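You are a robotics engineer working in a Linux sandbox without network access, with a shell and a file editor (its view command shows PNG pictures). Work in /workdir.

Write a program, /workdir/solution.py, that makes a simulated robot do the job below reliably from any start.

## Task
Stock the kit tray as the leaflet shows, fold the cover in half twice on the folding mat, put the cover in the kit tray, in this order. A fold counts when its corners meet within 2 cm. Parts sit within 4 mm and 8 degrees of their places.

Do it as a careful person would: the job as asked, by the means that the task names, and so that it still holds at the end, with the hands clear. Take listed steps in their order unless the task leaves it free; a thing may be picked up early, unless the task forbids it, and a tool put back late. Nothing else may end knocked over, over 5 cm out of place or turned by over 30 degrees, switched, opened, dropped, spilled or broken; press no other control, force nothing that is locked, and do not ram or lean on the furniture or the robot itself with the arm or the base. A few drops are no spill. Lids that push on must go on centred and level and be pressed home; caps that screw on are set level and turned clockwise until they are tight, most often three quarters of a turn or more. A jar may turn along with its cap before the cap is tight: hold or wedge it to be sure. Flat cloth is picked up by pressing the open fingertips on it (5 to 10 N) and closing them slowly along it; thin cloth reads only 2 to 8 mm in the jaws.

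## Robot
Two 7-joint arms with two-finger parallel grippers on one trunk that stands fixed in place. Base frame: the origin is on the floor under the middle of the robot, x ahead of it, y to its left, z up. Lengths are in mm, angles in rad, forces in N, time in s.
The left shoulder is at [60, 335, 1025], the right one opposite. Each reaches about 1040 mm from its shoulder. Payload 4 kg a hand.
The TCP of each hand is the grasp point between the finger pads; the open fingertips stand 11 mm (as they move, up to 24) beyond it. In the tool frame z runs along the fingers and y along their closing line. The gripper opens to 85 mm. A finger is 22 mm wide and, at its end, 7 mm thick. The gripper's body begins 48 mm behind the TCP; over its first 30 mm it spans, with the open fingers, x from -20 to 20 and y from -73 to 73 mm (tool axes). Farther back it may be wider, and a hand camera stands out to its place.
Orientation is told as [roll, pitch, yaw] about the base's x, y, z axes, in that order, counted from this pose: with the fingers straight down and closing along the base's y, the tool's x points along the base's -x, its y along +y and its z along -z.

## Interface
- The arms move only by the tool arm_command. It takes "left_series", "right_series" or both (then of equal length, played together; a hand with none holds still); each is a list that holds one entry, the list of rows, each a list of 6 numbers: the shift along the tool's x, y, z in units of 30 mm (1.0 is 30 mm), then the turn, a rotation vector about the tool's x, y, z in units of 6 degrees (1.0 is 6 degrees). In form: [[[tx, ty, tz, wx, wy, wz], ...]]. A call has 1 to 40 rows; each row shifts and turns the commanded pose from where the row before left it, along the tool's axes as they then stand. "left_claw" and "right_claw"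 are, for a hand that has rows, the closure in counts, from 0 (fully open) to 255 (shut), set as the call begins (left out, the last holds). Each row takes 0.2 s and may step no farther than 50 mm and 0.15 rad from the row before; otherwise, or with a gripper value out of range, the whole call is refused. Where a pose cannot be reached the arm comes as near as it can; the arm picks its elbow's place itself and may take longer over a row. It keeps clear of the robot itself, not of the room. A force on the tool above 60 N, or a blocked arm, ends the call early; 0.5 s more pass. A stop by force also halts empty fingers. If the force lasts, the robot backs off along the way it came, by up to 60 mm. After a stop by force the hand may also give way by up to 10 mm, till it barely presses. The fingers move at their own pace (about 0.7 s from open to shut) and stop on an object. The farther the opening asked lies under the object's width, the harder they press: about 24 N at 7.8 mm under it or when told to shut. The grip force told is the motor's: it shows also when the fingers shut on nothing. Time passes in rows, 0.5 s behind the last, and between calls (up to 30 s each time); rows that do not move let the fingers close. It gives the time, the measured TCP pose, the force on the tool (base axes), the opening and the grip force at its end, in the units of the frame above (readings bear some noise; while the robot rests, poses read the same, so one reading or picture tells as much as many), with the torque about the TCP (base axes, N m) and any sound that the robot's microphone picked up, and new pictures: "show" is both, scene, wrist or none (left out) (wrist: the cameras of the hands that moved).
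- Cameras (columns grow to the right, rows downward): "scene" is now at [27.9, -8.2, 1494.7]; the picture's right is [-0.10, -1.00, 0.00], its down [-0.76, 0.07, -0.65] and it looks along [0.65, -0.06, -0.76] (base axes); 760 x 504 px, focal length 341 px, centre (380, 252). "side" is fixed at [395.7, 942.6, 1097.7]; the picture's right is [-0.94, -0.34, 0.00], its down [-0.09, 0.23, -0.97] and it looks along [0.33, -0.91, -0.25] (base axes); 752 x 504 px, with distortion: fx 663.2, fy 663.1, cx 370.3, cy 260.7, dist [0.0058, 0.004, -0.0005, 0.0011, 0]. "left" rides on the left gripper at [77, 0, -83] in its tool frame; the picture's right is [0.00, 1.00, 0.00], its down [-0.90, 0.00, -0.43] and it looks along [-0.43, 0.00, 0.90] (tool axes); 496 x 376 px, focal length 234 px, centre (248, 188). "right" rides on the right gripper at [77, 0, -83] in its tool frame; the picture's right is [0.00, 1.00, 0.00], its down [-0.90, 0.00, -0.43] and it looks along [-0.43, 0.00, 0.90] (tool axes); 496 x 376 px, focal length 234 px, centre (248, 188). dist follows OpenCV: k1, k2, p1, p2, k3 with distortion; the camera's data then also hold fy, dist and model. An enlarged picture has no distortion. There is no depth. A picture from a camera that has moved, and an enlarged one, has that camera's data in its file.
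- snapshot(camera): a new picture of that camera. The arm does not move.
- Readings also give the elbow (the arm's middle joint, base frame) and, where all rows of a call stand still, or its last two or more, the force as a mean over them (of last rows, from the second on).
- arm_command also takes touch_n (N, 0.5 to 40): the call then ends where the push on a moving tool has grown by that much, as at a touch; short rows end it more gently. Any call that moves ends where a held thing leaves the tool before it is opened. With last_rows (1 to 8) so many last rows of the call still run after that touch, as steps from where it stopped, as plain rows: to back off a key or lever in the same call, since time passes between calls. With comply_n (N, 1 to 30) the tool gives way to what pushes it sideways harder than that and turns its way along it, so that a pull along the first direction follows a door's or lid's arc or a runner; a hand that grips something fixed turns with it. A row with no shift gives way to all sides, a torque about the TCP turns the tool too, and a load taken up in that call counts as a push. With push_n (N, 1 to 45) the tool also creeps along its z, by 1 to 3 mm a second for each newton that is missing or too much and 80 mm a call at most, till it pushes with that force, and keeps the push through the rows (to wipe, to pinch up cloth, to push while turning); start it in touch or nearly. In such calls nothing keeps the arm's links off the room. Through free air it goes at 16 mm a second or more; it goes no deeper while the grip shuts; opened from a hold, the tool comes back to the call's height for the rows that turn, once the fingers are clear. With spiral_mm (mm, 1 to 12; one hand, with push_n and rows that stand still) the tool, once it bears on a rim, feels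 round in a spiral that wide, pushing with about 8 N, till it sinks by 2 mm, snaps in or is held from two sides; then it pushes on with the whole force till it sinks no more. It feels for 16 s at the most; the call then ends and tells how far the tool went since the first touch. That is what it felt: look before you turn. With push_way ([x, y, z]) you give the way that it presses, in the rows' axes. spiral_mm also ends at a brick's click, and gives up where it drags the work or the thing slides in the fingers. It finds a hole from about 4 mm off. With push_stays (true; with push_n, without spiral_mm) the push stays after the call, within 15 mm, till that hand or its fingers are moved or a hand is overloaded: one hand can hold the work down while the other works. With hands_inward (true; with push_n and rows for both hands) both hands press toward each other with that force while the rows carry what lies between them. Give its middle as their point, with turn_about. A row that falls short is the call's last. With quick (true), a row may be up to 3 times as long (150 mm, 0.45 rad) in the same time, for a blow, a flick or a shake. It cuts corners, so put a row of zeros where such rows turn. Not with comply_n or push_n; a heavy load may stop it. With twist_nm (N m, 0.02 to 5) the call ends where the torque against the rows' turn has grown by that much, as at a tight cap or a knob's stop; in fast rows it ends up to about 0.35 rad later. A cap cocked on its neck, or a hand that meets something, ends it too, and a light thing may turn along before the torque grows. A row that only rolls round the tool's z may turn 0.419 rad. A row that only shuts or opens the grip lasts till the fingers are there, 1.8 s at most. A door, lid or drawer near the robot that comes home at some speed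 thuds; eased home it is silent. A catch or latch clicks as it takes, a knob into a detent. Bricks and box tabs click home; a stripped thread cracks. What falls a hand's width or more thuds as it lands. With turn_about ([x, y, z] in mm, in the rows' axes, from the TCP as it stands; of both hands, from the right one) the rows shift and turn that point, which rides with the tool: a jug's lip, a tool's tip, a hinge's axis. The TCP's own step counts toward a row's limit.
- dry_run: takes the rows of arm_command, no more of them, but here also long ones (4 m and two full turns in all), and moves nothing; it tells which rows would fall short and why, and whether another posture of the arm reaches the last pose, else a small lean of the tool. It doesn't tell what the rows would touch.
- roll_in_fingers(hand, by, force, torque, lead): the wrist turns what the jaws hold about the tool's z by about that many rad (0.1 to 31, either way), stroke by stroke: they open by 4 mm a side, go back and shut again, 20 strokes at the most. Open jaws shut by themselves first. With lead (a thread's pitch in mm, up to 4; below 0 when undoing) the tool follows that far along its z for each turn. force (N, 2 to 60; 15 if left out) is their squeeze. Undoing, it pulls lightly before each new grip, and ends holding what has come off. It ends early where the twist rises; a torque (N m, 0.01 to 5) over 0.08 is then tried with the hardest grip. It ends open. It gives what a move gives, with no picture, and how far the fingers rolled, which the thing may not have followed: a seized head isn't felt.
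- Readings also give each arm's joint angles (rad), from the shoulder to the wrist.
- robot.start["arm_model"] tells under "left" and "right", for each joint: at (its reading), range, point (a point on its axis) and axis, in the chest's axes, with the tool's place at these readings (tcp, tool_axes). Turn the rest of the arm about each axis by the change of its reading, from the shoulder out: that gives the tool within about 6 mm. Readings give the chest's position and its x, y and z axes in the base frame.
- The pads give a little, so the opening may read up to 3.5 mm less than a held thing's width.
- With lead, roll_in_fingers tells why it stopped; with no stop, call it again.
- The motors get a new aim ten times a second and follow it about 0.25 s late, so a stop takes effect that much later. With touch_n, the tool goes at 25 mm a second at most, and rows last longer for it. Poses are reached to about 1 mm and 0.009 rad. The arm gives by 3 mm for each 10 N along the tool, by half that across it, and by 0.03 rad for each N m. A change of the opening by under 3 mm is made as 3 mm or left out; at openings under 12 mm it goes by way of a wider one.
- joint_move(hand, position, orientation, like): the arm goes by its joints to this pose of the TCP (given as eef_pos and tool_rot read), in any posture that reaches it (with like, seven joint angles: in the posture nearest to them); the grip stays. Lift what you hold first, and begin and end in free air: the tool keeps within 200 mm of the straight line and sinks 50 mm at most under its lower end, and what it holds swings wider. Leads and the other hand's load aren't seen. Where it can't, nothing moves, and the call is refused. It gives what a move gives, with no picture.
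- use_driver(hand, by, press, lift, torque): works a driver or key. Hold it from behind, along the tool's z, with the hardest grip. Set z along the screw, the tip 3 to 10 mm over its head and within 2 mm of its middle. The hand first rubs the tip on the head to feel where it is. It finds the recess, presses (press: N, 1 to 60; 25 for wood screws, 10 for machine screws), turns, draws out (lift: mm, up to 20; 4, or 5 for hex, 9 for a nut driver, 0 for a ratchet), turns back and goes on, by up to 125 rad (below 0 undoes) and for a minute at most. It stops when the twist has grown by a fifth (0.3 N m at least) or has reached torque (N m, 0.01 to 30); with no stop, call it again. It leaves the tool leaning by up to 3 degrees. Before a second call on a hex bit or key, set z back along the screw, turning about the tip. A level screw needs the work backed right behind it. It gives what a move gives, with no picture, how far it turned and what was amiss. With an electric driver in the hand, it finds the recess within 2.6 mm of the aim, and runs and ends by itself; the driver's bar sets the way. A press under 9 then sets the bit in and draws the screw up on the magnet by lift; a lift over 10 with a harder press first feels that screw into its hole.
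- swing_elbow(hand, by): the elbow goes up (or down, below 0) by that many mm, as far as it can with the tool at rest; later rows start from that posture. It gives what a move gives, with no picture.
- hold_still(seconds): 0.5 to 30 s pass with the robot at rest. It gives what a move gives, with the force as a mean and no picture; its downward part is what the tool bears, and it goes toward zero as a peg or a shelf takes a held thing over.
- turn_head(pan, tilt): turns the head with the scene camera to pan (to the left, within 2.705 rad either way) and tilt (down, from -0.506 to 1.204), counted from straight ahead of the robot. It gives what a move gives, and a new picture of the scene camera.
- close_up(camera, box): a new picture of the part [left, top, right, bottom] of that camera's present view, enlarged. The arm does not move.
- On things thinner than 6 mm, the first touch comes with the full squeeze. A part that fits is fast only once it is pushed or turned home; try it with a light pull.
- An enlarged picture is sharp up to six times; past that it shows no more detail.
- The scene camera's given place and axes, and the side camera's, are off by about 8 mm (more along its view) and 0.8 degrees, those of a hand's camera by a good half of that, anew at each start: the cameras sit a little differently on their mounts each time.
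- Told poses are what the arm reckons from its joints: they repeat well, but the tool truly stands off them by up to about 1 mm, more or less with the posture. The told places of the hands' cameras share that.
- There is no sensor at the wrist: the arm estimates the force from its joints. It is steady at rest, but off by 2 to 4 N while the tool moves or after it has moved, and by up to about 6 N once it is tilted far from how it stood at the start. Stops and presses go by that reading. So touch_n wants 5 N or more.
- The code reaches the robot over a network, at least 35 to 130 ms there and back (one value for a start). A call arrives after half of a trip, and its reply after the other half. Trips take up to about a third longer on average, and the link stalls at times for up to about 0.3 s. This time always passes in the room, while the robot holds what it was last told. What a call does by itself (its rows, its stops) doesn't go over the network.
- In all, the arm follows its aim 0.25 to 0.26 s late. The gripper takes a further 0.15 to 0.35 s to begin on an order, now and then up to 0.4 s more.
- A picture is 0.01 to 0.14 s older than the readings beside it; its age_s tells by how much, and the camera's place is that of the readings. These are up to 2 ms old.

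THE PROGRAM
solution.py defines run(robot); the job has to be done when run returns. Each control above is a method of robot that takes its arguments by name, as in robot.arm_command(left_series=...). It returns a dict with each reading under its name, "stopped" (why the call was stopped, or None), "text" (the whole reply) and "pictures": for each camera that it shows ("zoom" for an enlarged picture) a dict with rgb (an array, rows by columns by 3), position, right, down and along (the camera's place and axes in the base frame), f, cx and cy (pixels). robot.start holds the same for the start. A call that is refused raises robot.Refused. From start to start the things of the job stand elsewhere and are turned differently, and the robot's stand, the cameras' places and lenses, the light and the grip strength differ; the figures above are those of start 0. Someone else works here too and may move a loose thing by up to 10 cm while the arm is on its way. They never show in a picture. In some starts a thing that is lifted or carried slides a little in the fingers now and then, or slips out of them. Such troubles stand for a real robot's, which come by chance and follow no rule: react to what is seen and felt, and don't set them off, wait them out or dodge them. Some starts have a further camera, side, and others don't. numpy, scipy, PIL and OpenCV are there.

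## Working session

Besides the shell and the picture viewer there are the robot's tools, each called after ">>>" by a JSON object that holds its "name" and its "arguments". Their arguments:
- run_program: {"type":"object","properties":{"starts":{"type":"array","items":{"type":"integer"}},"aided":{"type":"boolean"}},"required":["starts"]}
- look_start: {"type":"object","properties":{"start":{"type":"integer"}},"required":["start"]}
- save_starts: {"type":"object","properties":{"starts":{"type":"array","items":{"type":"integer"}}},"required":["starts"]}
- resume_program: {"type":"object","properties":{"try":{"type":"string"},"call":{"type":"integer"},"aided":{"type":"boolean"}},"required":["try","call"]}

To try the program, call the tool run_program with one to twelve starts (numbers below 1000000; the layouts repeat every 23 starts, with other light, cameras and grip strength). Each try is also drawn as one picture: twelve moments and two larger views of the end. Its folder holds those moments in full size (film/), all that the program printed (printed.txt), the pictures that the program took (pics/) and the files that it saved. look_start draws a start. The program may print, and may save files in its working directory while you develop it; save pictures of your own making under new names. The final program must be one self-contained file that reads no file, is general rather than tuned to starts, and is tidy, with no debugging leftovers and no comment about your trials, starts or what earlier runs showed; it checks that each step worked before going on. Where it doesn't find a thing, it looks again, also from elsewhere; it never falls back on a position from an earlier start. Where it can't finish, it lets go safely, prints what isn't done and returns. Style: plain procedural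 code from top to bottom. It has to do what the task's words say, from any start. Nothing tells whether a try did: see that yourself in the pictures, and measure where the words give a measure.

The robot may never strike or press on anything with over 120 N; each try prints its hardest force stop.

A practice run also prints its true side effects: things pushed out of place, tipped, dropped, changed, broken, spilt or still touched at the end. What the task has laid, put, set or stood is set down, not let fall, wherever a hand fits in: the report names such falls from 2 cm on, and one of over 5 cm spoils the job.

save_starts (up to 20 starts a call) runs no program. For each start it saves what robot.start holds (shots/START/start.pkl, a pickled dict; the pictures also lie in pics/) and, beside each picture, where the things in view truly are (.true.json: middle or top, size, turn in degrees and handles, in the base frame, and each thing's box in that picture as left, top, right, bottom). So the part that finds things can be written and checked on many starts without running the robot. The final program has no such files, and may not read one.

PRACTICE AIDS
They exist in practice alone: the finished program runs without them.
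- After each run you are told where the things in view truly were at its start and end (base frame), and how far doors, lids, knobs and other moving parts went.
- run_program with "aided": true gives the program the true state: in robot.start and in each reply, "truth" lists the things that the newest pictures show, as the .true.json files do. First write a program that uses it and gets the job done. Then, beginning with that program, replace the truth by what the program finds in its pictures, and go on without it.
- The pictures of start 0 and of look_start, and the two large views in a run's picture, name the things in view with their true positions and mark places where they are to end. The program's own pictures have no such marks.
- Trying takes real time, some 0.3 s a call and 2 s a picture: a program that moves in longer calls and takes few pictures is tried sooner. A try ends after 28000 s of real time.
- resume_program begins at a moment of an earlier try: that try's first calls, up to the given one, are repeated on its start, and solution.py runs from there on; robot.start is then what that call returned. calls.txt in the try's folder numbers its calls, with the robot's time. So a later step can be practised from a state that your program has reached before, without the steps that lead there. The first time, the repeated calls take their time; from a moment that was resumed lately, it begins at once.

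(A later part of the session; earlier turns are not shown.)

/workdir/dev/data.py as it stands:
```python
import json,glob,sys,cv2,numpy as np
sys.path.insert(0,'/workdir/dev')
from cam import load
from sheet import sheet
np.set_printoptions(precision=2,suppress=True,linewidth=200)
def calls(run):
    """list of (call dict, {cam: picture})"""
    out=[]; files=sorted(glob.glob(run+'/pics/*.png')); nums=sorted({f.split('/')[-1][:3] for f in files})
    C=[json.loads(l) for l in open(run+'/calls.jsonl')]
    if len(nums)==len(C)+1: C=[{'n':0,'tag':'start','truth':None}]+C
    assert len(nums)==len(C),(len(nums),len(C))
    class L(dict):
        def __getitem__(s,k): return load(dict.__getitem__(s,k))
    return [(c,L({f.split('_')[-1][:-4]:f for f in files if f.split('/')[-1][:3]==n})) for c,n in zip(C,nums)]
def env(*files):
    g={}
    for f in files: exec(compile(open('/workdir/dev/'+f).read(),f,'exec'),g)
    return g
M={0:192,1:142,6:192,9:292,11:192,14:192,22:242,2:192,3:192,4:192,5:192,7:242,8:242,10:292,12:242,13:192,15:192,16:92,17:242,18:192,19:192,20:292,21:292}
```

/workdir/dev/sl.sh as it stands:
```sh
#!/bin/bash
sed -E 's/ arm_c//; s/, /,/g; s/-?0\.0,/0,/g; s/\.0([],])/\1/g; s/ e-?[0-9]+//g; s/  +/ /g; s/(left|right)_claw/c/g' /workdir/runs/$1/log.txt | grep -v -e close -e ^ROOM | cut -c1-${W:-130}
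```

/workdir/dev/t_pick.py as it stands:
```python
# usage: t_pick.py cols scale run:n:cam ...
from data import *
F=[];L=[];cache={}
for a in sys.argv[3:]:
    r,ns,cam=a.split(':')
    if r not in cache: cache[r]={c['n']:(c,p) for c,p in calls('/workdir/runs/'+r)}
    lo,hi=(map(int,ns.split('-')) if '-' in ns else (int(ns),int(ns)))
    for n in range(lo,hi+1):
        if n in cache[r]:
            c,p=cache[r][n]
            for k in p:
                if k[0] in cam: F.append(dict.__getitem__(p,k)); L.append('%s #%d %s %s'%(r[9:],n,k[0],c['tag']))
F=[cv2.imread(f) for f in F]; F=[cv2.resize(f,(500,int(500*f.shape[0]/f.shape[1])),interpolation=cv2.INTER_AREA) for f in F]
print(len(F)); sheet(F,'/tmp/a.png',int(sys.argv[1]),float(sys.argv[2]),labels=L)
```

```bash
cd /workdir; cat dev/survey.py dev/stock.py
```

```text
def over_tray(x, y, z, yaw, lean=0.0):
    """A pose of the right hand given in the tray's frame, leaning towards its camera's side."""
    yaw += room["tray"][2]
    return np.r_[local_to_base(room["tray"], (x, y)), room["table"] + z, yaw, -lean * heading(yaw)]


def parked(hand):
    return vec(430, 600 if hand == "left" else -300, room["table"] + 260, home_yaw(hand), 0, 0)


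def face_head(robot, place):
    pan = bearing(place[:2] - vec(30, 0))
    return note(robot.turn_head(pan=pan, tilt=0.83))["pictures"]["scene"]


def find_mat_and_tray(shots):
    pictures = [developed(camera, picture) for camera, picture in shots]
    table = table_level(pictures)
    mat = find_rectangle(pictures, MAT_SIZE, table)
    tray = None if mat is None else find_rectangle(pictures, TRAY_SIZE, table + 15, mat)
    if tray is not None:
        room.update(mat=mat, tray=tray, table=table)
    return tray is not None


def survey(robot):
    """Look at the table from several sides, calibrate the cameras on it and list the loose parts."""
    shots = [(camera, robot.start["pictures"][camera]) for camera in CAMERAS]
    sides = [0, 500, -500]
    while not find_mat_and_tray(shots):
        if not sides:
            raise RuntimeError("the folding mat and the kit tray were not found")
        shots.append(("scene", face_head(robot, vec(720, sides.pop(0)))))
    room["wall"] = room["tray"][1] - 300
    room["scene"] = face_head(robot, room["mat"][:2] - vec(0, 120))
    mat, table, shots = room["mat"], room["table"], []
    lefts = [reaching("left", vec(mat[0] + x, mat[1] + y, table + z), yaw, least=lean) for x, y, z, yaw, lean in
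             ((-70, 150, 280, 1.6, 0), (-130, 120, 290, 3.1, 0.35), (-150, 200, 170, 3.1, 0.2), (-70, 0, 280, 4.6, 0))]
    rights = [over_tray(*pose) for pose in ((-200, 110, 300, -1.57), (-265, -150, 300, -3.14, 0.3), (-200, 0, 170, -3.14, 0.25),
                                            (-200, -50, 290, -4.6), (-265, 150, 300, -3.14, 0.3))]
    for left, right in zip(lefts + [None], rights):
        move(robot, {"left": parked("left") if left is None else left, "right": right}, rest=2, grip={"left": 85, "right": 85})
        shots += [(hand, robot.snapshot(camera=hand)["pictures"][hand]) for hand in ("right", "left")[:1 + (left is not None)]]
    shots.append(("scene", robot.snapshot(camera="scene")["pictures"]["scene"]))
    find_mat_and_tray(shots)
    balance_colours(shots)
    calibrate(shots, (36, 24, 14))
    views = [developed(camera, picture) for camera, picture in shots if camera == "right"]
    if calibrate(shots, (9, 9), find_parts(views)) > 0.6:
        raise RuntimeError("the cameras could not be calibrated on the mat and the tray")
    views = [developed(camera, picture) for camera, picture in shots if camera == "right"]
    room.update(wall=right_edge(views), parts=find_parts(views))


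def look_again(robot, height=300):
    """Find the tray and the loose parts anew, from four places above them."""
    views = []
    for x, y in ((-275, -150), (-275, 0), (-275, 170), (-130, 0)):
        pose = over_tray(x, y, height, -np.pi, 0.3)
        pose[1] = max(pose[1], room["wall"] + 150)
        move(robot, {"right": pose}, rest=2, grip={"right": 85})
        views.append(snap(robot, "right"))
    level = room["table"] + TRAY_RIM
    for tray in (room["tray"], find_rectangle(views, TRAY_SIZE, level, room["mat"])):
        tray = None if tray is None else fit_rim(views, tray, TRAY_SIZE, level, True)
        if tray is not None:
            room["tray"] = tray
            break
    room["parts"] = find_parts(views)
    return views


def hand_points(pose, width):
    """Points on the outside of the fingers, the wrist and the hand camera."""
    tip, half = tip_length(width), width / 2
    knuckle = np.clip(half + 35, 64, 73)
    points = [(x, half + y, z) for z in np.arange(tip, tip - 38, -6) for x in (-11, 0, 11) for y in (0, 4, 7.5)]
    points += [(x, half + 13.5, z) for z in np.arange(tip - 6, tip - 38, -6) for x in (-8, 0, 8)]
    points += [(a * x, y, z) for z in (tip - 39, -35, -48, -78) for a in (-1, 0, 1)
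               for x, y in ((20, half + 2), (20, half + 18), (14, min(knuckle, half + 34 - z - 25)))]
    points += [(x, -y, z) for x, y, z in points]
    points += [(*radius * heading(angle), z) for z, radius in ((-80, 38), (-115, 40), (-150, 47), (-200, 47), (-310, 52))
               for angle in np.arange(0, 6.2, 0.4)]
    points += [(x, y, z) for x in (60, 80, 98) for y in (-16, 0, 16) for z in (-60, -105)]
    return pose[:3] + np.array(points) @ axes(pose).T


def gap_to(points, kind, frame, foot=0.0):
    width, height, _ = PARTS[kind]
    if kind == "box":
        beside = outside(frame, vec(width, BOX_LENGTH), points)
    else:
        beside = np.linalg.norm(points[:, :2] - frame[:2], axis=1) - width / 2
    return np.maximum(beside, points[:, 2] - room["table"] - foot - height).min()


def clearance(pose, width, others):
    """The least gap between the hand and the wall, the table, the tray, its kit and the other parts."""
    points = hand_points(pose, width)
    beside = (np.abs(base_to_local(room["tray"], points)[:, None] - TRAY_BLOCKS[:, :2]) - TRAY_BLOCKS[:, 2:4]).max(-1)
    gaps = [np.maximum(beside, points[:, 2:] - room["table"] - TRAY_BLOCKS[:, 4]).min(),
            points[:, 1].min() - room["wall"], points[:, 2].min() - room["table"] + 3]
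    gaps += [gap_to(points, kind, place_in_tray(y), TRAY_FLOOR + foot) for kind, y, foot in room["stocked"]]
    return min(gaps + [gap_to(points, *part) for part in others])


def place_in_tray(y):
    return np.r_[local_to_base(room["tray"], (PEG_ROW, y)), room["tray"][2] + np.pi / 2]


def grasp_pose(kind, place, foot, yaw, lean, width):
    """The pose whose fingertips hold a part that stands on this level."""
    height = PARTS[kind][2] + tip_length(width) * np.cos(lean) + 5 * abs(lean)
    return np.r_[place[:2], foot + height, yaw, -lean * heading(yaw)]


def plan_grasp(kind, frame, others, near):
    """Yaw, lean, width across the jaws and opening of the best grasp: clear, upright and near the given yaw."""
    if kind == "box":
        ways = [(wrap(frame[2], np.pi / 2) - quarter * np.pi / 2) for quarter in range(5)]
        ways = [(yaw, BOX_LENGTH if abs(np.cos(yaw - frame[2])) > 0.5 else PARTS[kind][0]) for yaw in ways]
    else:
        ways = [(yaw, PARTS[kind][0]) for yaw in -np.pi / 12 * np.arange(2, 21)]
    best = (np.inf, None)
    for lean in (0, 0.1, -0.1, 0.2, -0.2, 0.3, 0.45, 0.6):
        for (yaw, width), spare in ((way, spare) for way in ways if -5.4 < way[0] < -0.1 for spare in (18, 10)):
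            cost = 25 * abs(lean) + abs(yaw - near) - 0.2 * spare + 12 * (width == BOX_LENGTH)
            pose, jaws = grasp_pose(kind, frame, room["table"], yaw, lean, width), min(width + spare, 85)
            if cost < best[0] and within_reach("right", shifted(pose, z=70)):
                cost += 2 * max(7 - clearance(pose, jaws, others), 0)
                best = min(best, (cost, (yaw, lean, width, jaws)), key=lambda entry: entry[0])
    return best[1]


def placing_yaw(kind, y, foot, lean):
    width, floor = PARTS[kind][0], room["table"] + TRAY_FLOOR + foot
    yaws = room["tray"][2] - (vec(np.pi) if kind == "box" else np.arange(0.6, 5.3, 0.05))
    return max(yaws, key=lambda yaw: min(clearance(grasp_pose(kind, place_in_tray(y), floor, yaw, lean, width), width + 7,
                                                   room["parts"]), 5) - 0.4 * abs(yaw + 2.3))


def check_tray(robot, yaw):
    """Measure the tray with the hand turned as it will be when placing, so that the camera's error cancels."""
    pose = over_tray(*(vec(-50, 0) + 50 * heading(yaw)), 160, yaw, 0.3)
    if not move(robot, {"right": pose}, rest=2, grip={"right": 85}):
        return False
    tray = fit_rim([snap(robot, "right")], room["tray"], TRAY_SIZE, room["table"] + TRAY_RIM, True)
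    LOG('tray', room["tray"], tray)
    if tray is not None:
        room["tray"] = tray
    return tray is not None


def spot_part(picture, kind, frame, radius):
    """The part's frame if the picture shows it within this distance of where it is expected."""
    level = room["table"] + PARTS[kind][1]
    if kind == "box":
        found = find_box([picture], level)
    else:
        grid = lattice(frame[:2] - 50, frame[:2] + 50, 2.0)
        scores = round_scores(picture, kind, grid, level) * (np.linalg.norm(grid - frame[:2], axis=-1) < radius)
        hole = hole_in(picture, at_level(grid[peak(scores)], level)) if scores.max() > 0.25 else None
        found = None if hole is None else np.r_[hole[0][:2], 0]
    return found if found is not None and norm(found[:2] - frame[:2]) < radius else None


def rise(robot, height):
    """Go straight up, and only then back from the wall and from the limit of the arm's reach."""
    pose = here("right")
    top = shifted(pose, z=max(room["table"] + height - pose[2], 0))
    top = shifted(top, x=0 if within_reach("right", top) else -25, y=max(0, room["wall"] + 100 - pose[1]))
    return move(robot, {"right": [shifted(pose, z=min(70, top[2] - pose[2])), top]})


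def approach(robot, pose, jaws):
    """Bring the open hand to 70 mm over a grasp; it turns only where it is well clear of the wall."""
    high = shifted(pose, y=max(0, room["wall"] + 150 - pose[1]), z=110)
    return move(robot, {"right": [shifted(high, x=0 if within_reach("right", high) else -25), shifted(pose, z=70)]},
                rest=2, grip={"right": jaws})


def close_on(robot, pose, width, jaws):
    move(robot, {"right": pose}, step=10, touch_n=8)
    if now["stopped"]:
        return False
    stay(robot, ["right"], 4, grip={"right": 0})
    if abs(opening("right") - width) < 6:
        return True
    stay(robot, ["right"], 3, grip={"right": jaws})
    return False


def pick_part(robot, part, yaw, lean, width, jaws):
    """Grip a part that stands on the table, looking twice on the way down in case it has been moved."""
    kind, frame = part
    top = room["table"] + PARTS[kind][1]
    if not approach(robot, grasp_pose(kind, frame, room["table"], yaw, lean, width), jaws):
        return False
    for radius in (10, 5):
        found = spot_part(snap(robot, "right"), kind, frame, radius)
        LOG('spot', found)
        if found is None:
            return False
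        yaw += wrap(found[2] - frame[2], np.pi)
        frame, pose = found, grasp_pose(kind, found, room["table"], yaw, lean, width)
        if radius == 10:
            move(robot, {"right": shifted(pose, z=top + 10 + tip_length(jaws) - pose[2])}, rest=2)
    if not close_on(robot, pose, width, jaws):
        return False
    room["parts"] = [other for other in room["parts"] if other is not part]
    place, tool = measured("right")
    room["held"] = dict(kind=kind, width=width, lean=lean, top=tool.T @ (at_level(frame, top) - place), hole=None,
                        axes=tool.T @ turn(UP * (here("right")[3] + np.pi / 2 * (width != BOX_LENGTH))))
    check_hold(robot)
    return True


def check_hold(robot):
    """Measure where the held part's top is in the tool's axes; False if the part is gone or askew."""
    held = room["held"]
    if abs(opening("right") - held["width"]) > 6:
        return False
    place, tool = measured("right")
    top, lie, picture = place + tool @ held["top"], tool @ held["axes"], snap(robot, "right")
    if held["kind"] == "box":
        outline = red_outline(picture)
        if outline is None:
            return False
        fit = least_squares(lambda s: box_misses(picture, outline, top + tool @ s[:3], turn(tool[:, 1] * s[3]) @ lie),
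                            np.zeros(4), loss="soft_l1", x_scale=[1, 1, 1, 0.03])
        LOG('hold box', held["top"], fit.x, np.percentile(np.abs(fit.fun), 80))
        held["top"] = held["top"] + fit.x[:3]
        return abs(fit.x[3]) < 0.12
    picture = zoom_on(robot, "right", picture, top + lattice((-22, -22), (23, 23), 44) @ lie[:, :2].T)
    hole = hole_in(picture, top, 12, lie)
    if hole is None:
        LOG('hold none')
        return False
    held["hole"] = held["hole"] or hole[1:]
    scale, squeeze = held["hole"][0] / hole[1], hole[2] / hole[1] * held["hole"][0] / held["hole"][1]
    LOG('hold', held["top"], 'level', tool.T @ (hole[0] - place), 'scale %.3f squeeze %.3f' % (scale, squeeze), np.array(hole[1:]))
    if norm(hole[0] - top) > 1 or abs(scale - 1) > 0.02:
        top = picture["position"] + (hole[0] - picture["position"]) * scale
    else:
        top = hole[0]
    held["top"] = tool.T @ (top - place)
    return abs(squeeze - 1) < 0.1


def holding_at(place, foot, yaw):
    """The pose that puts the held part's foot on this level over the place."""
    held = room["held"]
    pose = np.r_[place[:2], foot + PARTS[held["kind"]][1], yaw, -held["lean"] * heading(yaw)]
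    pose[:3] -= axes(pose) @ held["top"]
    return pose


def carry_to(robot, place, yaw):
    """Carry the held part over the place, no higher than it takes to clear what stands on the way."""
    start, turned = here("right"), here("right")[3]
    way = np.linspace(start[:2], place[:2], 20)
    things = [(frame, PARTS[kind][1]) for kind, frame in room["parts"]]
    things += [(place_in_tray(y), TRAY_FLOOR + foot + PARTS[kind][1]) for kind, y, foot in room["stocked"]]
    tops = [top for frame, top in things if np.linalg.norm(way - frame[:2], axis=1).min() < 80]
    foot = room["table"] + max(tops + [PEG_TOP]) + 9
    origin = start[:3] + axes(start) @ room["held"]["top"]
    route = [holding_at(origin, foot, turned), holding_at(place, foot, yaw)]
    if start[1] < room["wall"] + 130:
        route.insert(1, holding_at(vec(origin[0], room["wall"] + 130), foot, turned))
    return move(robot, {"right": route}, step=28, rest=1)


def let_go(robot):
    stay(robot, ["right"], 3, grip={"right": min(opening("right") + 6.5, 85)})
    room["held"] = None
    rise(robot, 140)


def set_down(robot):
    """Stand the held part on a free spot beside the tray."""
    def merit(spot, yaw):
        pose = holding_at(spot, room["table"], yaw)
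        space = min([norm(spot - frame[:2]) for _, frame in room["parts"]] + [110])
        return (space / 5 + min(clearance(pose, room["held"]["width"] + 8, room["parts"]), 12) * 2 - abs(yaw - here("right")[3])
                - norm(spot - here("right")[:2]) / 60 - 100 * (not within_reach("right", shifted(pose, z=70))))

    spots = local_to_base(room["tray"], [(-225, y) for y in range(-160, 240, 30)] + [(x, 215) for x in (-160, -120)])
    spot, yaw = max(((spot, yaw) for spot in spots for yaw in -np.pi / 4 * np.arange(1, 7)), key=lambda option: merit(*option))
    if carry_to(robot, spot, yaw) and move(robot, {"right": holding_at(spot, room["table"] + 25, yaw)}):
        move(robot, {"right": holding_at(spot, room["table"] - 8, yaw)}, step=4, touch_n=6)
    let_go(robot)


def seat_part(robot, y, foot, yaw):
    """Carry the held part to its place in the tray and slide it home. True if it got there."""
    place, floor = place_in_tray(y), room["table"] + TRAY_FLOOR + foot
    entry = room["table"] + (TRAY_RIM if room["held"]["kind"] == "box" else PEG_TOP)
    if not (carry_to(robot, place, yaw) and check_hold(robot)):
        return False
    picture, level = snap(robot, "right"), room["table"] + TRAY_RIM
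    marks = rim_points(picture, room["tray"], TRAY_SIZE, level, 12, True)
    LOG('rim', len(marks), np.median(rim_misses(picture, marks, room["tray"], TRAY_SIZE, level)) if len(marks) else None)
    seat = holding_at(place, floor, yaw)
    if not move(robot, {"right": holding_at(place, entry + 4, yaw)}, step=20, rest=1):
        return False
    move(robot, {"right": shifted(seat, z=-6)}, step=5, touch_n=7)
    if here("right")[2] > seat[2] + 5:
        stay(robot, ["right"], 3, push_n=10, spiral_mm=5, push_way=(axes(seat).T @ -UP).tolist())
    LOG('seated', here("right") - seat)
    return here("right")[2] < seat[2] + 5


def stock_part(robot, kind, y, foot):
    near = placing_yaw(kind, y, foot, 0)
    plans = [(part, plan_grasp(*part, [other for other in room["parts"] if other is not part], near))
             for part in room["parts"] if part[0] == kind]
    plans = sorted(((part, plan) for part, plan in plans if plan is not None), key=lambda entry: abs(entry[1][1]))
    if not plans:
        return False
    part, plan = plans[0]
    LOG('plan', part, np.array(plan))
    if not (check_tray(robot, placing_yaw(kind, y, foot, plan[1])) and pick_part(robot, part, *plan)):
        return False
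    return plan[2] != BOX_LENGTH and seat_part(robot, y, foot, placing_yaw(kind, y, foot, plan[1]))


def stock_tray(robot):
    for kind, y, foot in KIT:
        for attempt in range(4):
            TAG(kind, y, foot, attempt)
            if stock_part(robot, kind, y, foot):
                let_go(robot)
                room["stocked"].append((kind, y, foot))
                break
            stay(robot, ["right"], 2)
            if room["held"] and opening("right") > 15:
                set_down(robot)
            room["held"] = None
            rise(robot, 150)
            look_again(robot, 300 - 50 * (attempt % 2))
        else:
            raise RuntimeError("the %s could not be put into the tray" % kind)


def begin(robot):
    note(robot.start)
    room.update(arm_model=robot.start["arm_model"], wall=-560.0, stocked=[], held=None,
                error={camera: np.zeros(6) for camera in CAMERAS}, gain={camera: np.ones(3) for camera in CAMERAS})
```

```bash
cd /workdir; cat dev/vision.py
```

```text
def camera_axes(picture):
    return np.column_stack([picture["right"], picture["down"], picture["along"]])


def corrected(picture, error):
    frame = camera_axes(picture)
    right, down, along = (frame @ turn(error[3:] / 1000)).T
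    return dict(picture, position=picture["position"] + frame @ error[:3], right=right, down=down, along=along)


def developed(camera, picture):
    """The picture with its camera's mounting error and colour cast taken out."""
    rgb = np.asarray(picture["rgb"], np.float32) * np.float32(room["gain"][camera])
    return dict(corrected(picture, room["error"][camera]), rgb=rgb)


def snap(robot, camera):
    return developed(camera, robot.snapshot(camera=camera)["pictures"][camera])


def zoom_on(robot, camera, picture, points):
    pixels = project(picture, points).reshape(-1, 2)
    size = np.array(picture["rgb"].shape[1::-1])
    low, high = np.clip(pixels.min(0), 0, size - 40), np.clip(pixels.max(0), 40, size)
    box = [int(value) for value in (*low, *np.maximum(high, low + 40))]
    return developed(camera, robot.close_up(camera=camera, box=box)["pictures"]["zoom"])


def project(picture, points):
    local = (np.asarray(points, float) - picture["position"]) @ camera_axes(picture)
    return local[..., :2] / np.maximum(local[..., 2:], 1.0) * picture["f"] + [picture["cx"], picture["cy"]]


def sight_line(picture, pixels):
    local = (np.asarray(pixels, float) - [picture["cx"], picture["cy"]]) / picture["f"]
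    return local @ camera_axes(picture)[:, :2].T + picture["along"]


def on_level(picture, pixels, z):
    line = sight_line(picture, pixels)
    return picture["position"] + line * (z - picture["position"][2]) / line[..., 2:]


def at_level(points, z):
    points = np.asarray(points, float)[..., :2]
    return np.concatenate([points, np.full(points.shape[:-1] + (1,), float(z))], -1)


def colours_at(picture, points):
    pixels = (project(picture, points) - 0.5).astype(np.float32)
    return cv2.remap(picture["rgb"], pixels[..., 0], pixels[..., 1], cv2.INTER_LINEAR)


def lattice(low, high, cell):
    return np.stack(np.meshgrid(*[np.arange(a, b, cell) for a, b in zip(low, high)], indexing="ij"), -1)


def plan_view(picture, grid, z):
    return colours_at(picture, at_level(grid, z))


def peak(scores):
    return np.unravel_index(np.argmax(scores), scores.shape)


def tint(rgb, first, second):
    return (rgb[..., first] - rgb[..., second]) / (rgb[..., first] + rgb[..., second] + 10)


def is_table(rgb):
    return (tint(rgb, 1, 0) > 0.1) & (tint(rgb, 2, 0) > 0.04) & (rgb[..., 1] > 25)


def is_pale(rgb):
    return (tint(rgb, 1, 0) < 0.08) & (tint(rgb, 0, 2) < 0.2) & (rgb[..., 1] > 55)


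def is_webbing(rgb):
    return (tint(rgb, 1, 0) > 0.08) & (tint(rgb, 1, 2) > 0.035)


def is_red(rgb):
    return (tint(rgb, 0, 1) > 0.25) & (tint(rgb, 1, 2) < 0.17)


def local_to_base(frame, points):
    points = np.asarray(points, float)
    return frame[:2] + points[..., :1] * heading(frame[2]) + points[..., 1:2] * heading(frame[2] + np.pi / 2)


def base_to_local(frame, points):
    return (np.asarray(points, float)[..., :2] - frame[:2]) @ np.column_stack(
        [heading(frame[2]), heading(frame[2] + np.pi / 2)])


def outside(frame, size, points):
    return (np.abs(base_to_local(frame, points)) - size / 2).max(-1)


def table_level(pictures):
    """Roughly the table's height: just under the level at which the pictures agree best on what stands on it."""
    def agreement(z):
        views = np.array([plan_view(picture, lattice(*WORKSPACE, 8.0), z) for picture in pictures])
        table, other = is_table(views).sum(0), (is_pale(views) | (tint(views, 0, 2) > 0.3)).sum(0)
        return (table * (table - 1)).sum() / ((table * (table - 1 + other)).sum() + 1)

    return max(np.arange(600.0, 900.0, 8.0), key=agreement) - 8


def find_rectangle(pictures, size, z, beside=None):
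    """Frame of the pale rectangle of this size that stands out from the table, or None."""
    grid, offsets = lattice(*WORKSPACE, 6.0), lattice((-360, -360), (361, 361), 6.0)
    views = np.array([plan_view(picture, grid, z) for picture in pictures])
    pale, table = is_pale(views).sum(0), is_table(views).sum(0)
    bare = cv2.findNonZero(cv2.erode(np.uint8(table > pale), np.ones((3, 3))))
    if bare is None:
        return None
    top = cv2.dilate(cv2.fillConvexPoly(np.zeros(table.shape, np.uint8), cv2.convexHull(bare), 1), np.ones((7, 7)))
    evidence = np.float32(top * (pale - table) / np.maximum(pale + table, 1))
    if beside is not None:
        evidence[outside(beside, MAT_SIZE, grid) < 10] = 0
    best = 0.3, None
    for yaw in np.arange(-0.36, 0.37, 0.06):
        beyond = outside(vec(0, 0, yaw), size, offsets)
        inner, outer = (cv2.filter2D(evidence, -1, np.float32(band / band.sum()), borderType=cv2.BORDER_CONSTANT)
                        for band in (abs(beyond + 24) < 20, abs(beyond - 13) < 11))
        score = np.maximum(inner, 0) * (0.5 - outer / 2)
        if score.max() > best[0]:
            best = score.max(), np.r_[grid[peak(score)], yaw]
    return best[1]


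def rim_points(picture, frame, size, z, span, raised):
    """Rows of [column, row, axis, side] where a pale rectangle's edge shows against the table."""
    found = []
    for axis, side in ((0, 1), (0, -1), (1, 1), (1, -1)):
        if raised and side * base_to_local(frame, picture["position"])[axis] > size[axis] / 2:
            continue
        along, across = np.arange(22 - size[1 - axis] / 2, size[1 - axis] / 2 - 21, 6.0), np.arange(-span, span, 0.25)
        local = np.zeros((len(along), len(across), 2))
        local[..., axis], local[..., 1 - axis] = side * (size[axis] / 2 + across), along[:, None]
        points = at_level(local_to_base(frame, local), z)
        for line, row in zip(points, cv2.blur(colours_at(picture, points), (5, 1))):
            table = is_table(row)
            change = np.flatnonzero(~table[:-1] & table[1:])
            if len(change) != 1 or not 14 <= change[0] < len(row) - 16:
                continue
            line, row = line[change[0] - 14:change[0] + 16], row[change[0] - 14:change[0] + 16]
            top = np.argmax(row[:15, 0]) if raised else 0
            bright, dark = row[top, 0] if raised else row[:5, 0].mean(), row[-5:, 0].mean()
            if is_pale(row[top]) and is_table(row[-1]) and bright > 1.4 * dark:
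                index = top + np.clip((row[top:, 0] - dark) / (bright - dark) * 2 - 0.5, 0, 1).sum() - 0.5
                found.append(np.r_[project(picture, line[0] + index * (line[1] - line[0])), axis, side])
    return np.reshape(found, (-1, 4))


def rim_misses(picture, marks, frame, size, z):
    local = base_to_local(frame, on_level(picture, marks[:, :2], z))
    axis = marks[:, 2].astype(int)
    return marks[:, 3] * local[np.arange(len(marks)), axis] - size[axis] / 2


def fit_rim(pictures, frame, size, z, raised):
    """The rectangle's frame refined from its edges, or None if they do not show where they should."""
    for span in (20, 9):
        marks = [rim_points(picture, frame, size, z, span, raised) for picture in pictures]
        if min(sum((found[:, 2] == axis).sum() for found in marks) for axis in (0, 1)) < 6:
            return None
        fit = least_squares(lambda state: np.concatenate([rim_misses(picture, found, state, size, z)
                                                          for picture, found in zip(pictures, marks)]),
                            frame, loss="soft_l1", f_scale=0.5, x_scale=[1, 1, 0.005])
        frame = fit.x
    return frame if np.median(np.abs(fit.fun)) < 1 else None


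def ring_mean(image, cell, inner, outer):
    reach = int(outer / cell) * cell
    radius = np.linalg.norm(lattice((-reach, -reach), (reach + 0.1, reach + 0.1), cell), axis=-1)
    ring = np.float32((radius >= inner) & (radius <= outer))
    return cv2.filter2D(np.float32(image), -1, ring / ring.sum())


def round_scores(picture, kind, grid, z):
    """How well the top of a spool, coil or reel fits at each point of a grid with 2 mm cells."""
    view, radius = plan_view(picture, grid, z), PARTS[kind][0] / 2
    face = is_webbing(view) if kind == "coil" else is_pale(view)
    dark = 1 - ring_mean(view[..., 1], 2, 0, 4) / (ring_mean(view[..., 1], 2, 9, 14) + 1)
    alone = 1 - 0.7 * ring_mean(face, 2, radius + 2, radius + 6)
    return np.clip(dark / 0.6, 0, 1) * ring_mean(face, 2, 9, radius - 2) ** 2 * alone


def hole_in(picture, guess, span=4.0, plane=np.eye(3)):
    """Centre and half axes of the hole near the guess, as they appear in the plane's x and y, or None."""
    def light(points):
        return colours_at(picture, guess + points @ plane[:, :2].T)[..., 1]

    grid = lattice((-span - 9, -span - 9), (span + 9.1, span + 9.1), 0.5)
    shade = np.log(light(grid) + 8)
    step = (ring_mean(shade, 0.5, 6.5, 8.5) - ring_mean(shade, 0.5, 3.5, 5.5)) * (np.abs(grid).max(-1) <= span)
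    centre, ways, radii = grid[peak(step)], heading(np.arange(48) * np.pi / 24).T, np.arange(3.0, 9.0, 0.04)
    terms = np.column_stack([np.ones(48), ways, ways[:, 0] ** 2 - ways[:, 1] ** 2])
    for _ in range(2):
        slope = np.diff(cv2.GaussianBlur(light(centre + ways[:, None] * radii[:, None]), (41, 1), 7), axis=1)
        edge = radii[np.argmax(slope, axis=1)]
        fit = least_squares(lambda shape: terms @ shape - edge, vec(HOLE, 0, 0, 0), loss="soft_l1", f_scale=0.08)
        centre = centre + fit.x[1:3]
    if step.max() < 0.15 or np.percentile(np.abs(fit.fun), 60) > 0.6:
        return None
    return guess + plane[:, :2] @ centre, fit.x[0] + fit.x[3], fit.x[0] - fit.x[3]


def red_outline(picture):
    red = cv2.morphologyEx(np.uint8(is_red(cv2.blur(picture["rgb"], (2, 2)))), cv2.MORPH_OPEN, np.ones((3, 3), np.uint8))
    count, labels, stats, _ = cv2.connectedComponentsWithStats(cv2.dilate(red, np.ones((5, 5), np.uint8)))
    if count < 2 or stats[1:, 4].max() < 200:
        return None
    rows, columns = np.nonzero((labels == 1 + np.argmax(stats[1:, 4])) & (red > 0))
    return cv2.convexHull(np.int32(np.column_stack([columns, rows])))[:, 0] * 1.0


def box_misses(picture, outline, top, frame):
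    """How far, in mm, a box with this top centre and these axes overlaps the outline in 24 directions."""
    width, height, _ = PARTS["box"]
    corners = top + (lattice((0, 0, 0), (2, 2, 2), 1).reshape(-1, 3) - [0.5, 0.5, 1]) * [width, BOX_LENGTH, height] @ frame.T
    ways = heading(np.arange(24) * np.pi / 12)
    depth = (top - picture["position"]) @ picture["along"]
    return ((project(picture, corners) @ ways).max(0) - (outline @ ways).max(0) - 1.3) * depth / picture["f"] - 0.4


def find_box(pictures, z):
    """Frame of the standing tack box (yaw across its width) whose top is on this level, or None."""
    fits = []
    for picture in pictures:
        outline = red_outline(picture)
        for yaw in np.arange(0 if outline is None else 3) * np.pi / 3:
            fits.append(least_squares(lambda state: box_misses(picture, outline, at_level(state, z), turn(UP * state[2])),
                                      np.r_[on_level(picture, outline.mean(0), z - 20)[:2], yaw],
                                      loss="soft_l1", x_scale=[1, 1, 0.03], max_nfev=25))
    best = min(fits, key=lambda fit: fit.cost, default=None)
    return best.x if best is not None and np.percentile(np.abs(best.fun), 80) < 2.5 else None


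def find_parts(pictures):
    """The parts that stand outside the tray, each as (kind, frame)."""
    grid, parts = lattice((380, -950), (1050, 500), 2.0), []
    loose = (outside(room["tray"], TRAY_SIZE, grid) > 8) & (grid[..., 0] < room["tray"][0] + 130)
    scores = {kind: loose * sum(cv2.dilate(round_scores(picture, kind, grid, room["table"] + PARTS[kind][1]), np.ones((3, 3)))
                                for picture in pictures) for kind in ("spool", "coil", "reel")}
    while len(parts) < 5:
        wanted = [kind for kind in scores if sum(k == kind for k, _ in parts) < sum(step[0] == kind for step in KIT)]
        kind = max(wanted, key=lambda name: scores[name].max())
        if scores[kind].max() < 1.25:
            break
        place = grid[peak(cv2.GaussianBlur(scores[kind], (0, 0), 1))]
        parts.append((kind, np.r_[place, 0]))
        for score in scores.values():
            score[np.linalg.norm(grid - place, axis=-1) < 36] = 0
    box = find_box(pictures, room["table"] + PARTS["box"][1])
    return parts + [("box", box)] * int(box is not None and outside(room["tray"], TRAY_SIZE, box) > 8)


def calibrate(shots, spans, parts=()):
    """Fit the cameras' mounting errors, the mat, the tray and the table's height to edges and holes."""
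    holes = [(PARTS[kind][1], frame[:2]) for kind, frame in parts if kind != "box"]
    state = np.concatenate([room["error"][camera] for camera in CAMERAS]
                           + [room["mat"], room["tray"], [room["table"]]] + [place for _, place in holes])
    spread = np.r_[[3] * 3, [5] * 3, [3] * 3, [5] * 3, [5, 5, 10], [9] * 3]

    def view(state, camera, picture):
        return corrected(picture, state[6 * CAMERAS.index(camera):][:6] - room["error"][camera])

    def rims(state):
        return (state[18:21], MAT_SIZE, state[24] + MAT_TOP), (state[21:24], TRAY_SIZE, state[24] + TRAY_RIM)

    def hole_top(state, index):
        return np.r_[state[25 + 2 * index:27 + 2 * index], state[24] + holes[index][0]]

    def misses(state):
        found = [0.3 * state[:18] / spread, 0.003 * (state - first)[18:]]
        for (camera, picture), edges, spots in zip(shots, marks, sightings):
            picture = view(state, camera, picture)
            found += [0.3 * rim_misses(picture, edge, *rim) for edge, rim in zip(edges, rims(state))]
            found += [project(picture, hole_top(state, index)) - pixel for index, pixel in spots]
        return np.concatenate(found)

    first, shots = state, [(camera, developed(camera, picture)) for camera, picture in shots]
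    for span in spans:
        marks, sightings = [], []
        for camera, picture in shots:
            picture = view(state, camera, picture)
            marks.append([rim_points(picture, *rim, span, raised) for raised, rim in enumerate(rims(state))])
            spots = [(index, hole_in(picture, hole_top(state, index))) for index in range(len(holes))]
            sightings.append([(index, project(picture, hole[0])) for index, hole in spots
                              if hole is not None and abs(hole[1] - HOLE) + abs(hole[2] - HOLE) < 1.5])
        scale = np.r_[spread, [3, 3, 0.01] * 2, [3] * (len(state) - 24)]
        state = least_squares(misses, state, loss="soft_l1", f_scale=span / 30, x_scale=scale, max_nfev=15).x
    room.update(error=dict(zip(CAMERAS, state[:18].reshape(3, 6))), mat=state[18:21], tray=state[21:24], table=state[24])
    return np.median(np.abs(misses(state)))


def balance_colours(shots):
    grid = lattice(*WORKSPACE, 6.0)
    grey = (outside(room["mat"], MAT_SIZE, grid) < -15) | (outside(room["tray"], TRAY_SIZE, grid) < -30)
    for camera in CAMERAS:
        rgb = np.concatenate([plan_view(developed(camera, picture), grid, room["table"])[grey]
                              for name, picture in shots if name == camera])
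        rgb = rgb[is_pale(rgb) & (rgb.max(1) < 245)]
        if len(rgb) > 200:
            room["gain"][camera] = room["gain"][camera] * np.median(rgb[:, 1:2] / rgb, axis=0)


def right_edge(pictures):
    """The y at which the table ends on the right; a wall may stand anywhere beyond it."""
    grid = lattice((room["tray"][0] - 260, -1100), (room["tray"][0] + 40, room["tray"][1]), 3.0)
    table = is_table(np.array([plan_view(picture, grid, room["table"]) for picture in pictures])).any(0)
    ends = [grid[0, np.argmax(np.convolve(row, np.ones(4), "same") > 3), 1] for row in table if row.sum() > 8]
    return float(np.median(ends)) if ends else room["wall"]
```

```bash
cd /workdir; W=200 dev/sl.sh 029_start7 | grep -E '^(==|C)'; echo; W=200 dev/sl.sh 028_start7 | grep -E '^(==|C)'; nproc; free -g | head -2; python -c "import mujoco; print(mujoco.__version__)"
```

```text
C strip 36.5 36.5 [[479,34,732],[480,447,737],[477,447,737],[474,35,737]] [3,7,412,412,413,413]
C [489.31 241.28 713.59]
C lifted 36.5 56.4 [[478,35,732],[480,446,736],[476,446,737],[473,36,736]] [4,6,410,410,411,411]
C shut 36.5 2.5 [[479,35,731],[480,446,736],[476,446,737],[473,36,736]] [4,7,410,410,411,411]
C pinched 2.1 2.5 [[478,36,738],[485,443,740],[485,440,742],[480,40,742]] [3,6,400,403,404,407]
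C [619.27 237.4 744.14] [492.21 241.27 750.76]
C up 2.1 2.5 [[494,246,784],[503,239,782],[484,249,794],[486,218,799]] [11,14,24,31,31,32]
C front 2.1 2.5 [[432,196,635],[442,205,633],[431,188,636],[462,184,651]] [8,13,20,34,34,36]
C edge 2.1 2.5 [[468,216,689],[471,206,698],[466,193,715],[472,217,685]] [5,13,17,21,34,38]
C on 2.1 2.5 [[506,215,745],[513,203,743],[524,194,743],[504,214,743]] [3,14,14,14,27,28]
C turned 2.1 2.5 [[713,357,745],[703,349,743],[695,335,743],[712,359,743]] [3,12,13,16,28,29]
C laid 2.1 2.5 [[733,210,745],[722,203,743],[705,182,743],[732,211,743]] [2,12,13,27,39,39]
C out 2.1 14.4 [[734,208,745],[723,201,743],[706,180,743],[733,209,743]] [2,12,13,27,39,39]
C free 30.0 14.4 [[734,208,745],[723,201,743],[706,180,743],[733,209,743]] [2,12,13,27,39,39]
C [[731,3],[908,1],[902,209],[701,205]]

C flat 36.5 36.5 [[870,12,758],[865,416,757],[519,421,743],[523,5,743]] [346,347,404,416,534,539]
C left [694.85 394.02] [-175. 178.5]
C right [691.28 31.19] [-174. 183.]
C pinched 2.5 36.5 [[870,12,758],[850,421,757],[538,428,743],[522,11,743]] [312,348,409,417,525,532]
C pinched 2.5 2.5 [[857,8,754],[850,421,757],[538,423,743],[537,9,743]] [312,320,413,414,517,523]
C {'left': array([699.42,393.67]),'right': array([698.11, 34.26])}
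C laid 2.5 2.5 [[477,34,734],[480,447,737],[477,447,737],[474,35,737]] [3,4,412,412,413,413]
C free 30.4 30.4 [[479,34,732],[480,447,737],[477,447,737],[474,35,737]] [3,7,412,412,413,413]
C [[459,33],[641,33],[646,443],[466,448]]
C strip 36.5 36.5 [[479,34,732],[480,447,737],[477,447,737],[474,35,737]] [3,7,412,412,413,413]
C [489.37 241. 714.48]
C lifted 36.5 56.4 [[478,35,732],[480,447,736],[476,446,737],[473,36,736]] [4,6,410,411,411,412]
C shut 36.5 2.5 [[478,35,731],[480,446,736],[476,446,737],[473,36,736]] [4,7,410,410,411,411]
C pinched 1.5 2.5 [[478,35,731],[483,444,739],[482,442,740],[474,37,738]] [2,8,405,407,407,409]
C [620.3 244.45 743.93] [491.54 241.75 751.23]
C half 1.1 2.5 [[466,113,736],[479,361,733],[477,358,740],[467,118,739]] [5,7,240,243,245,248]
C up 1.1 2.5 [[590,314,796],[612,297,790],[600,316,801],[580,284,807]] [11,25,28,33,38,38]
C trail 1.1 2.5 [[577,241,749],[604,255,743],[599,259,743],[584,199,743]] [6,29,31,43,59,61]
C laid 1.1 2.5 [[584,204,751],[610,202,747],[596,177,749],[587,199,743]] [9,23,24,26,28,29]
C out 1.1 14.4 [[584,204,749],[610,202,747],[596,178,748],[588,199,743]] [8,22,23,26,27,28]
C free 30.4 14.4 [[584,204,749],[610,202,747],[596,178,748],[588,199,743]] [8,22,23,26,27,28]
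C [[609,-4],[791,15],[784,221],[582,207]]
2
               total        used        free      shared  buff/cache   available
Mem:               3           0           3           0           0           3
3.10.0
```

```bash
cd /workdir/dev; python t_pick.py 4 0.8 029_start7:1-200:z
```

```text
11
```

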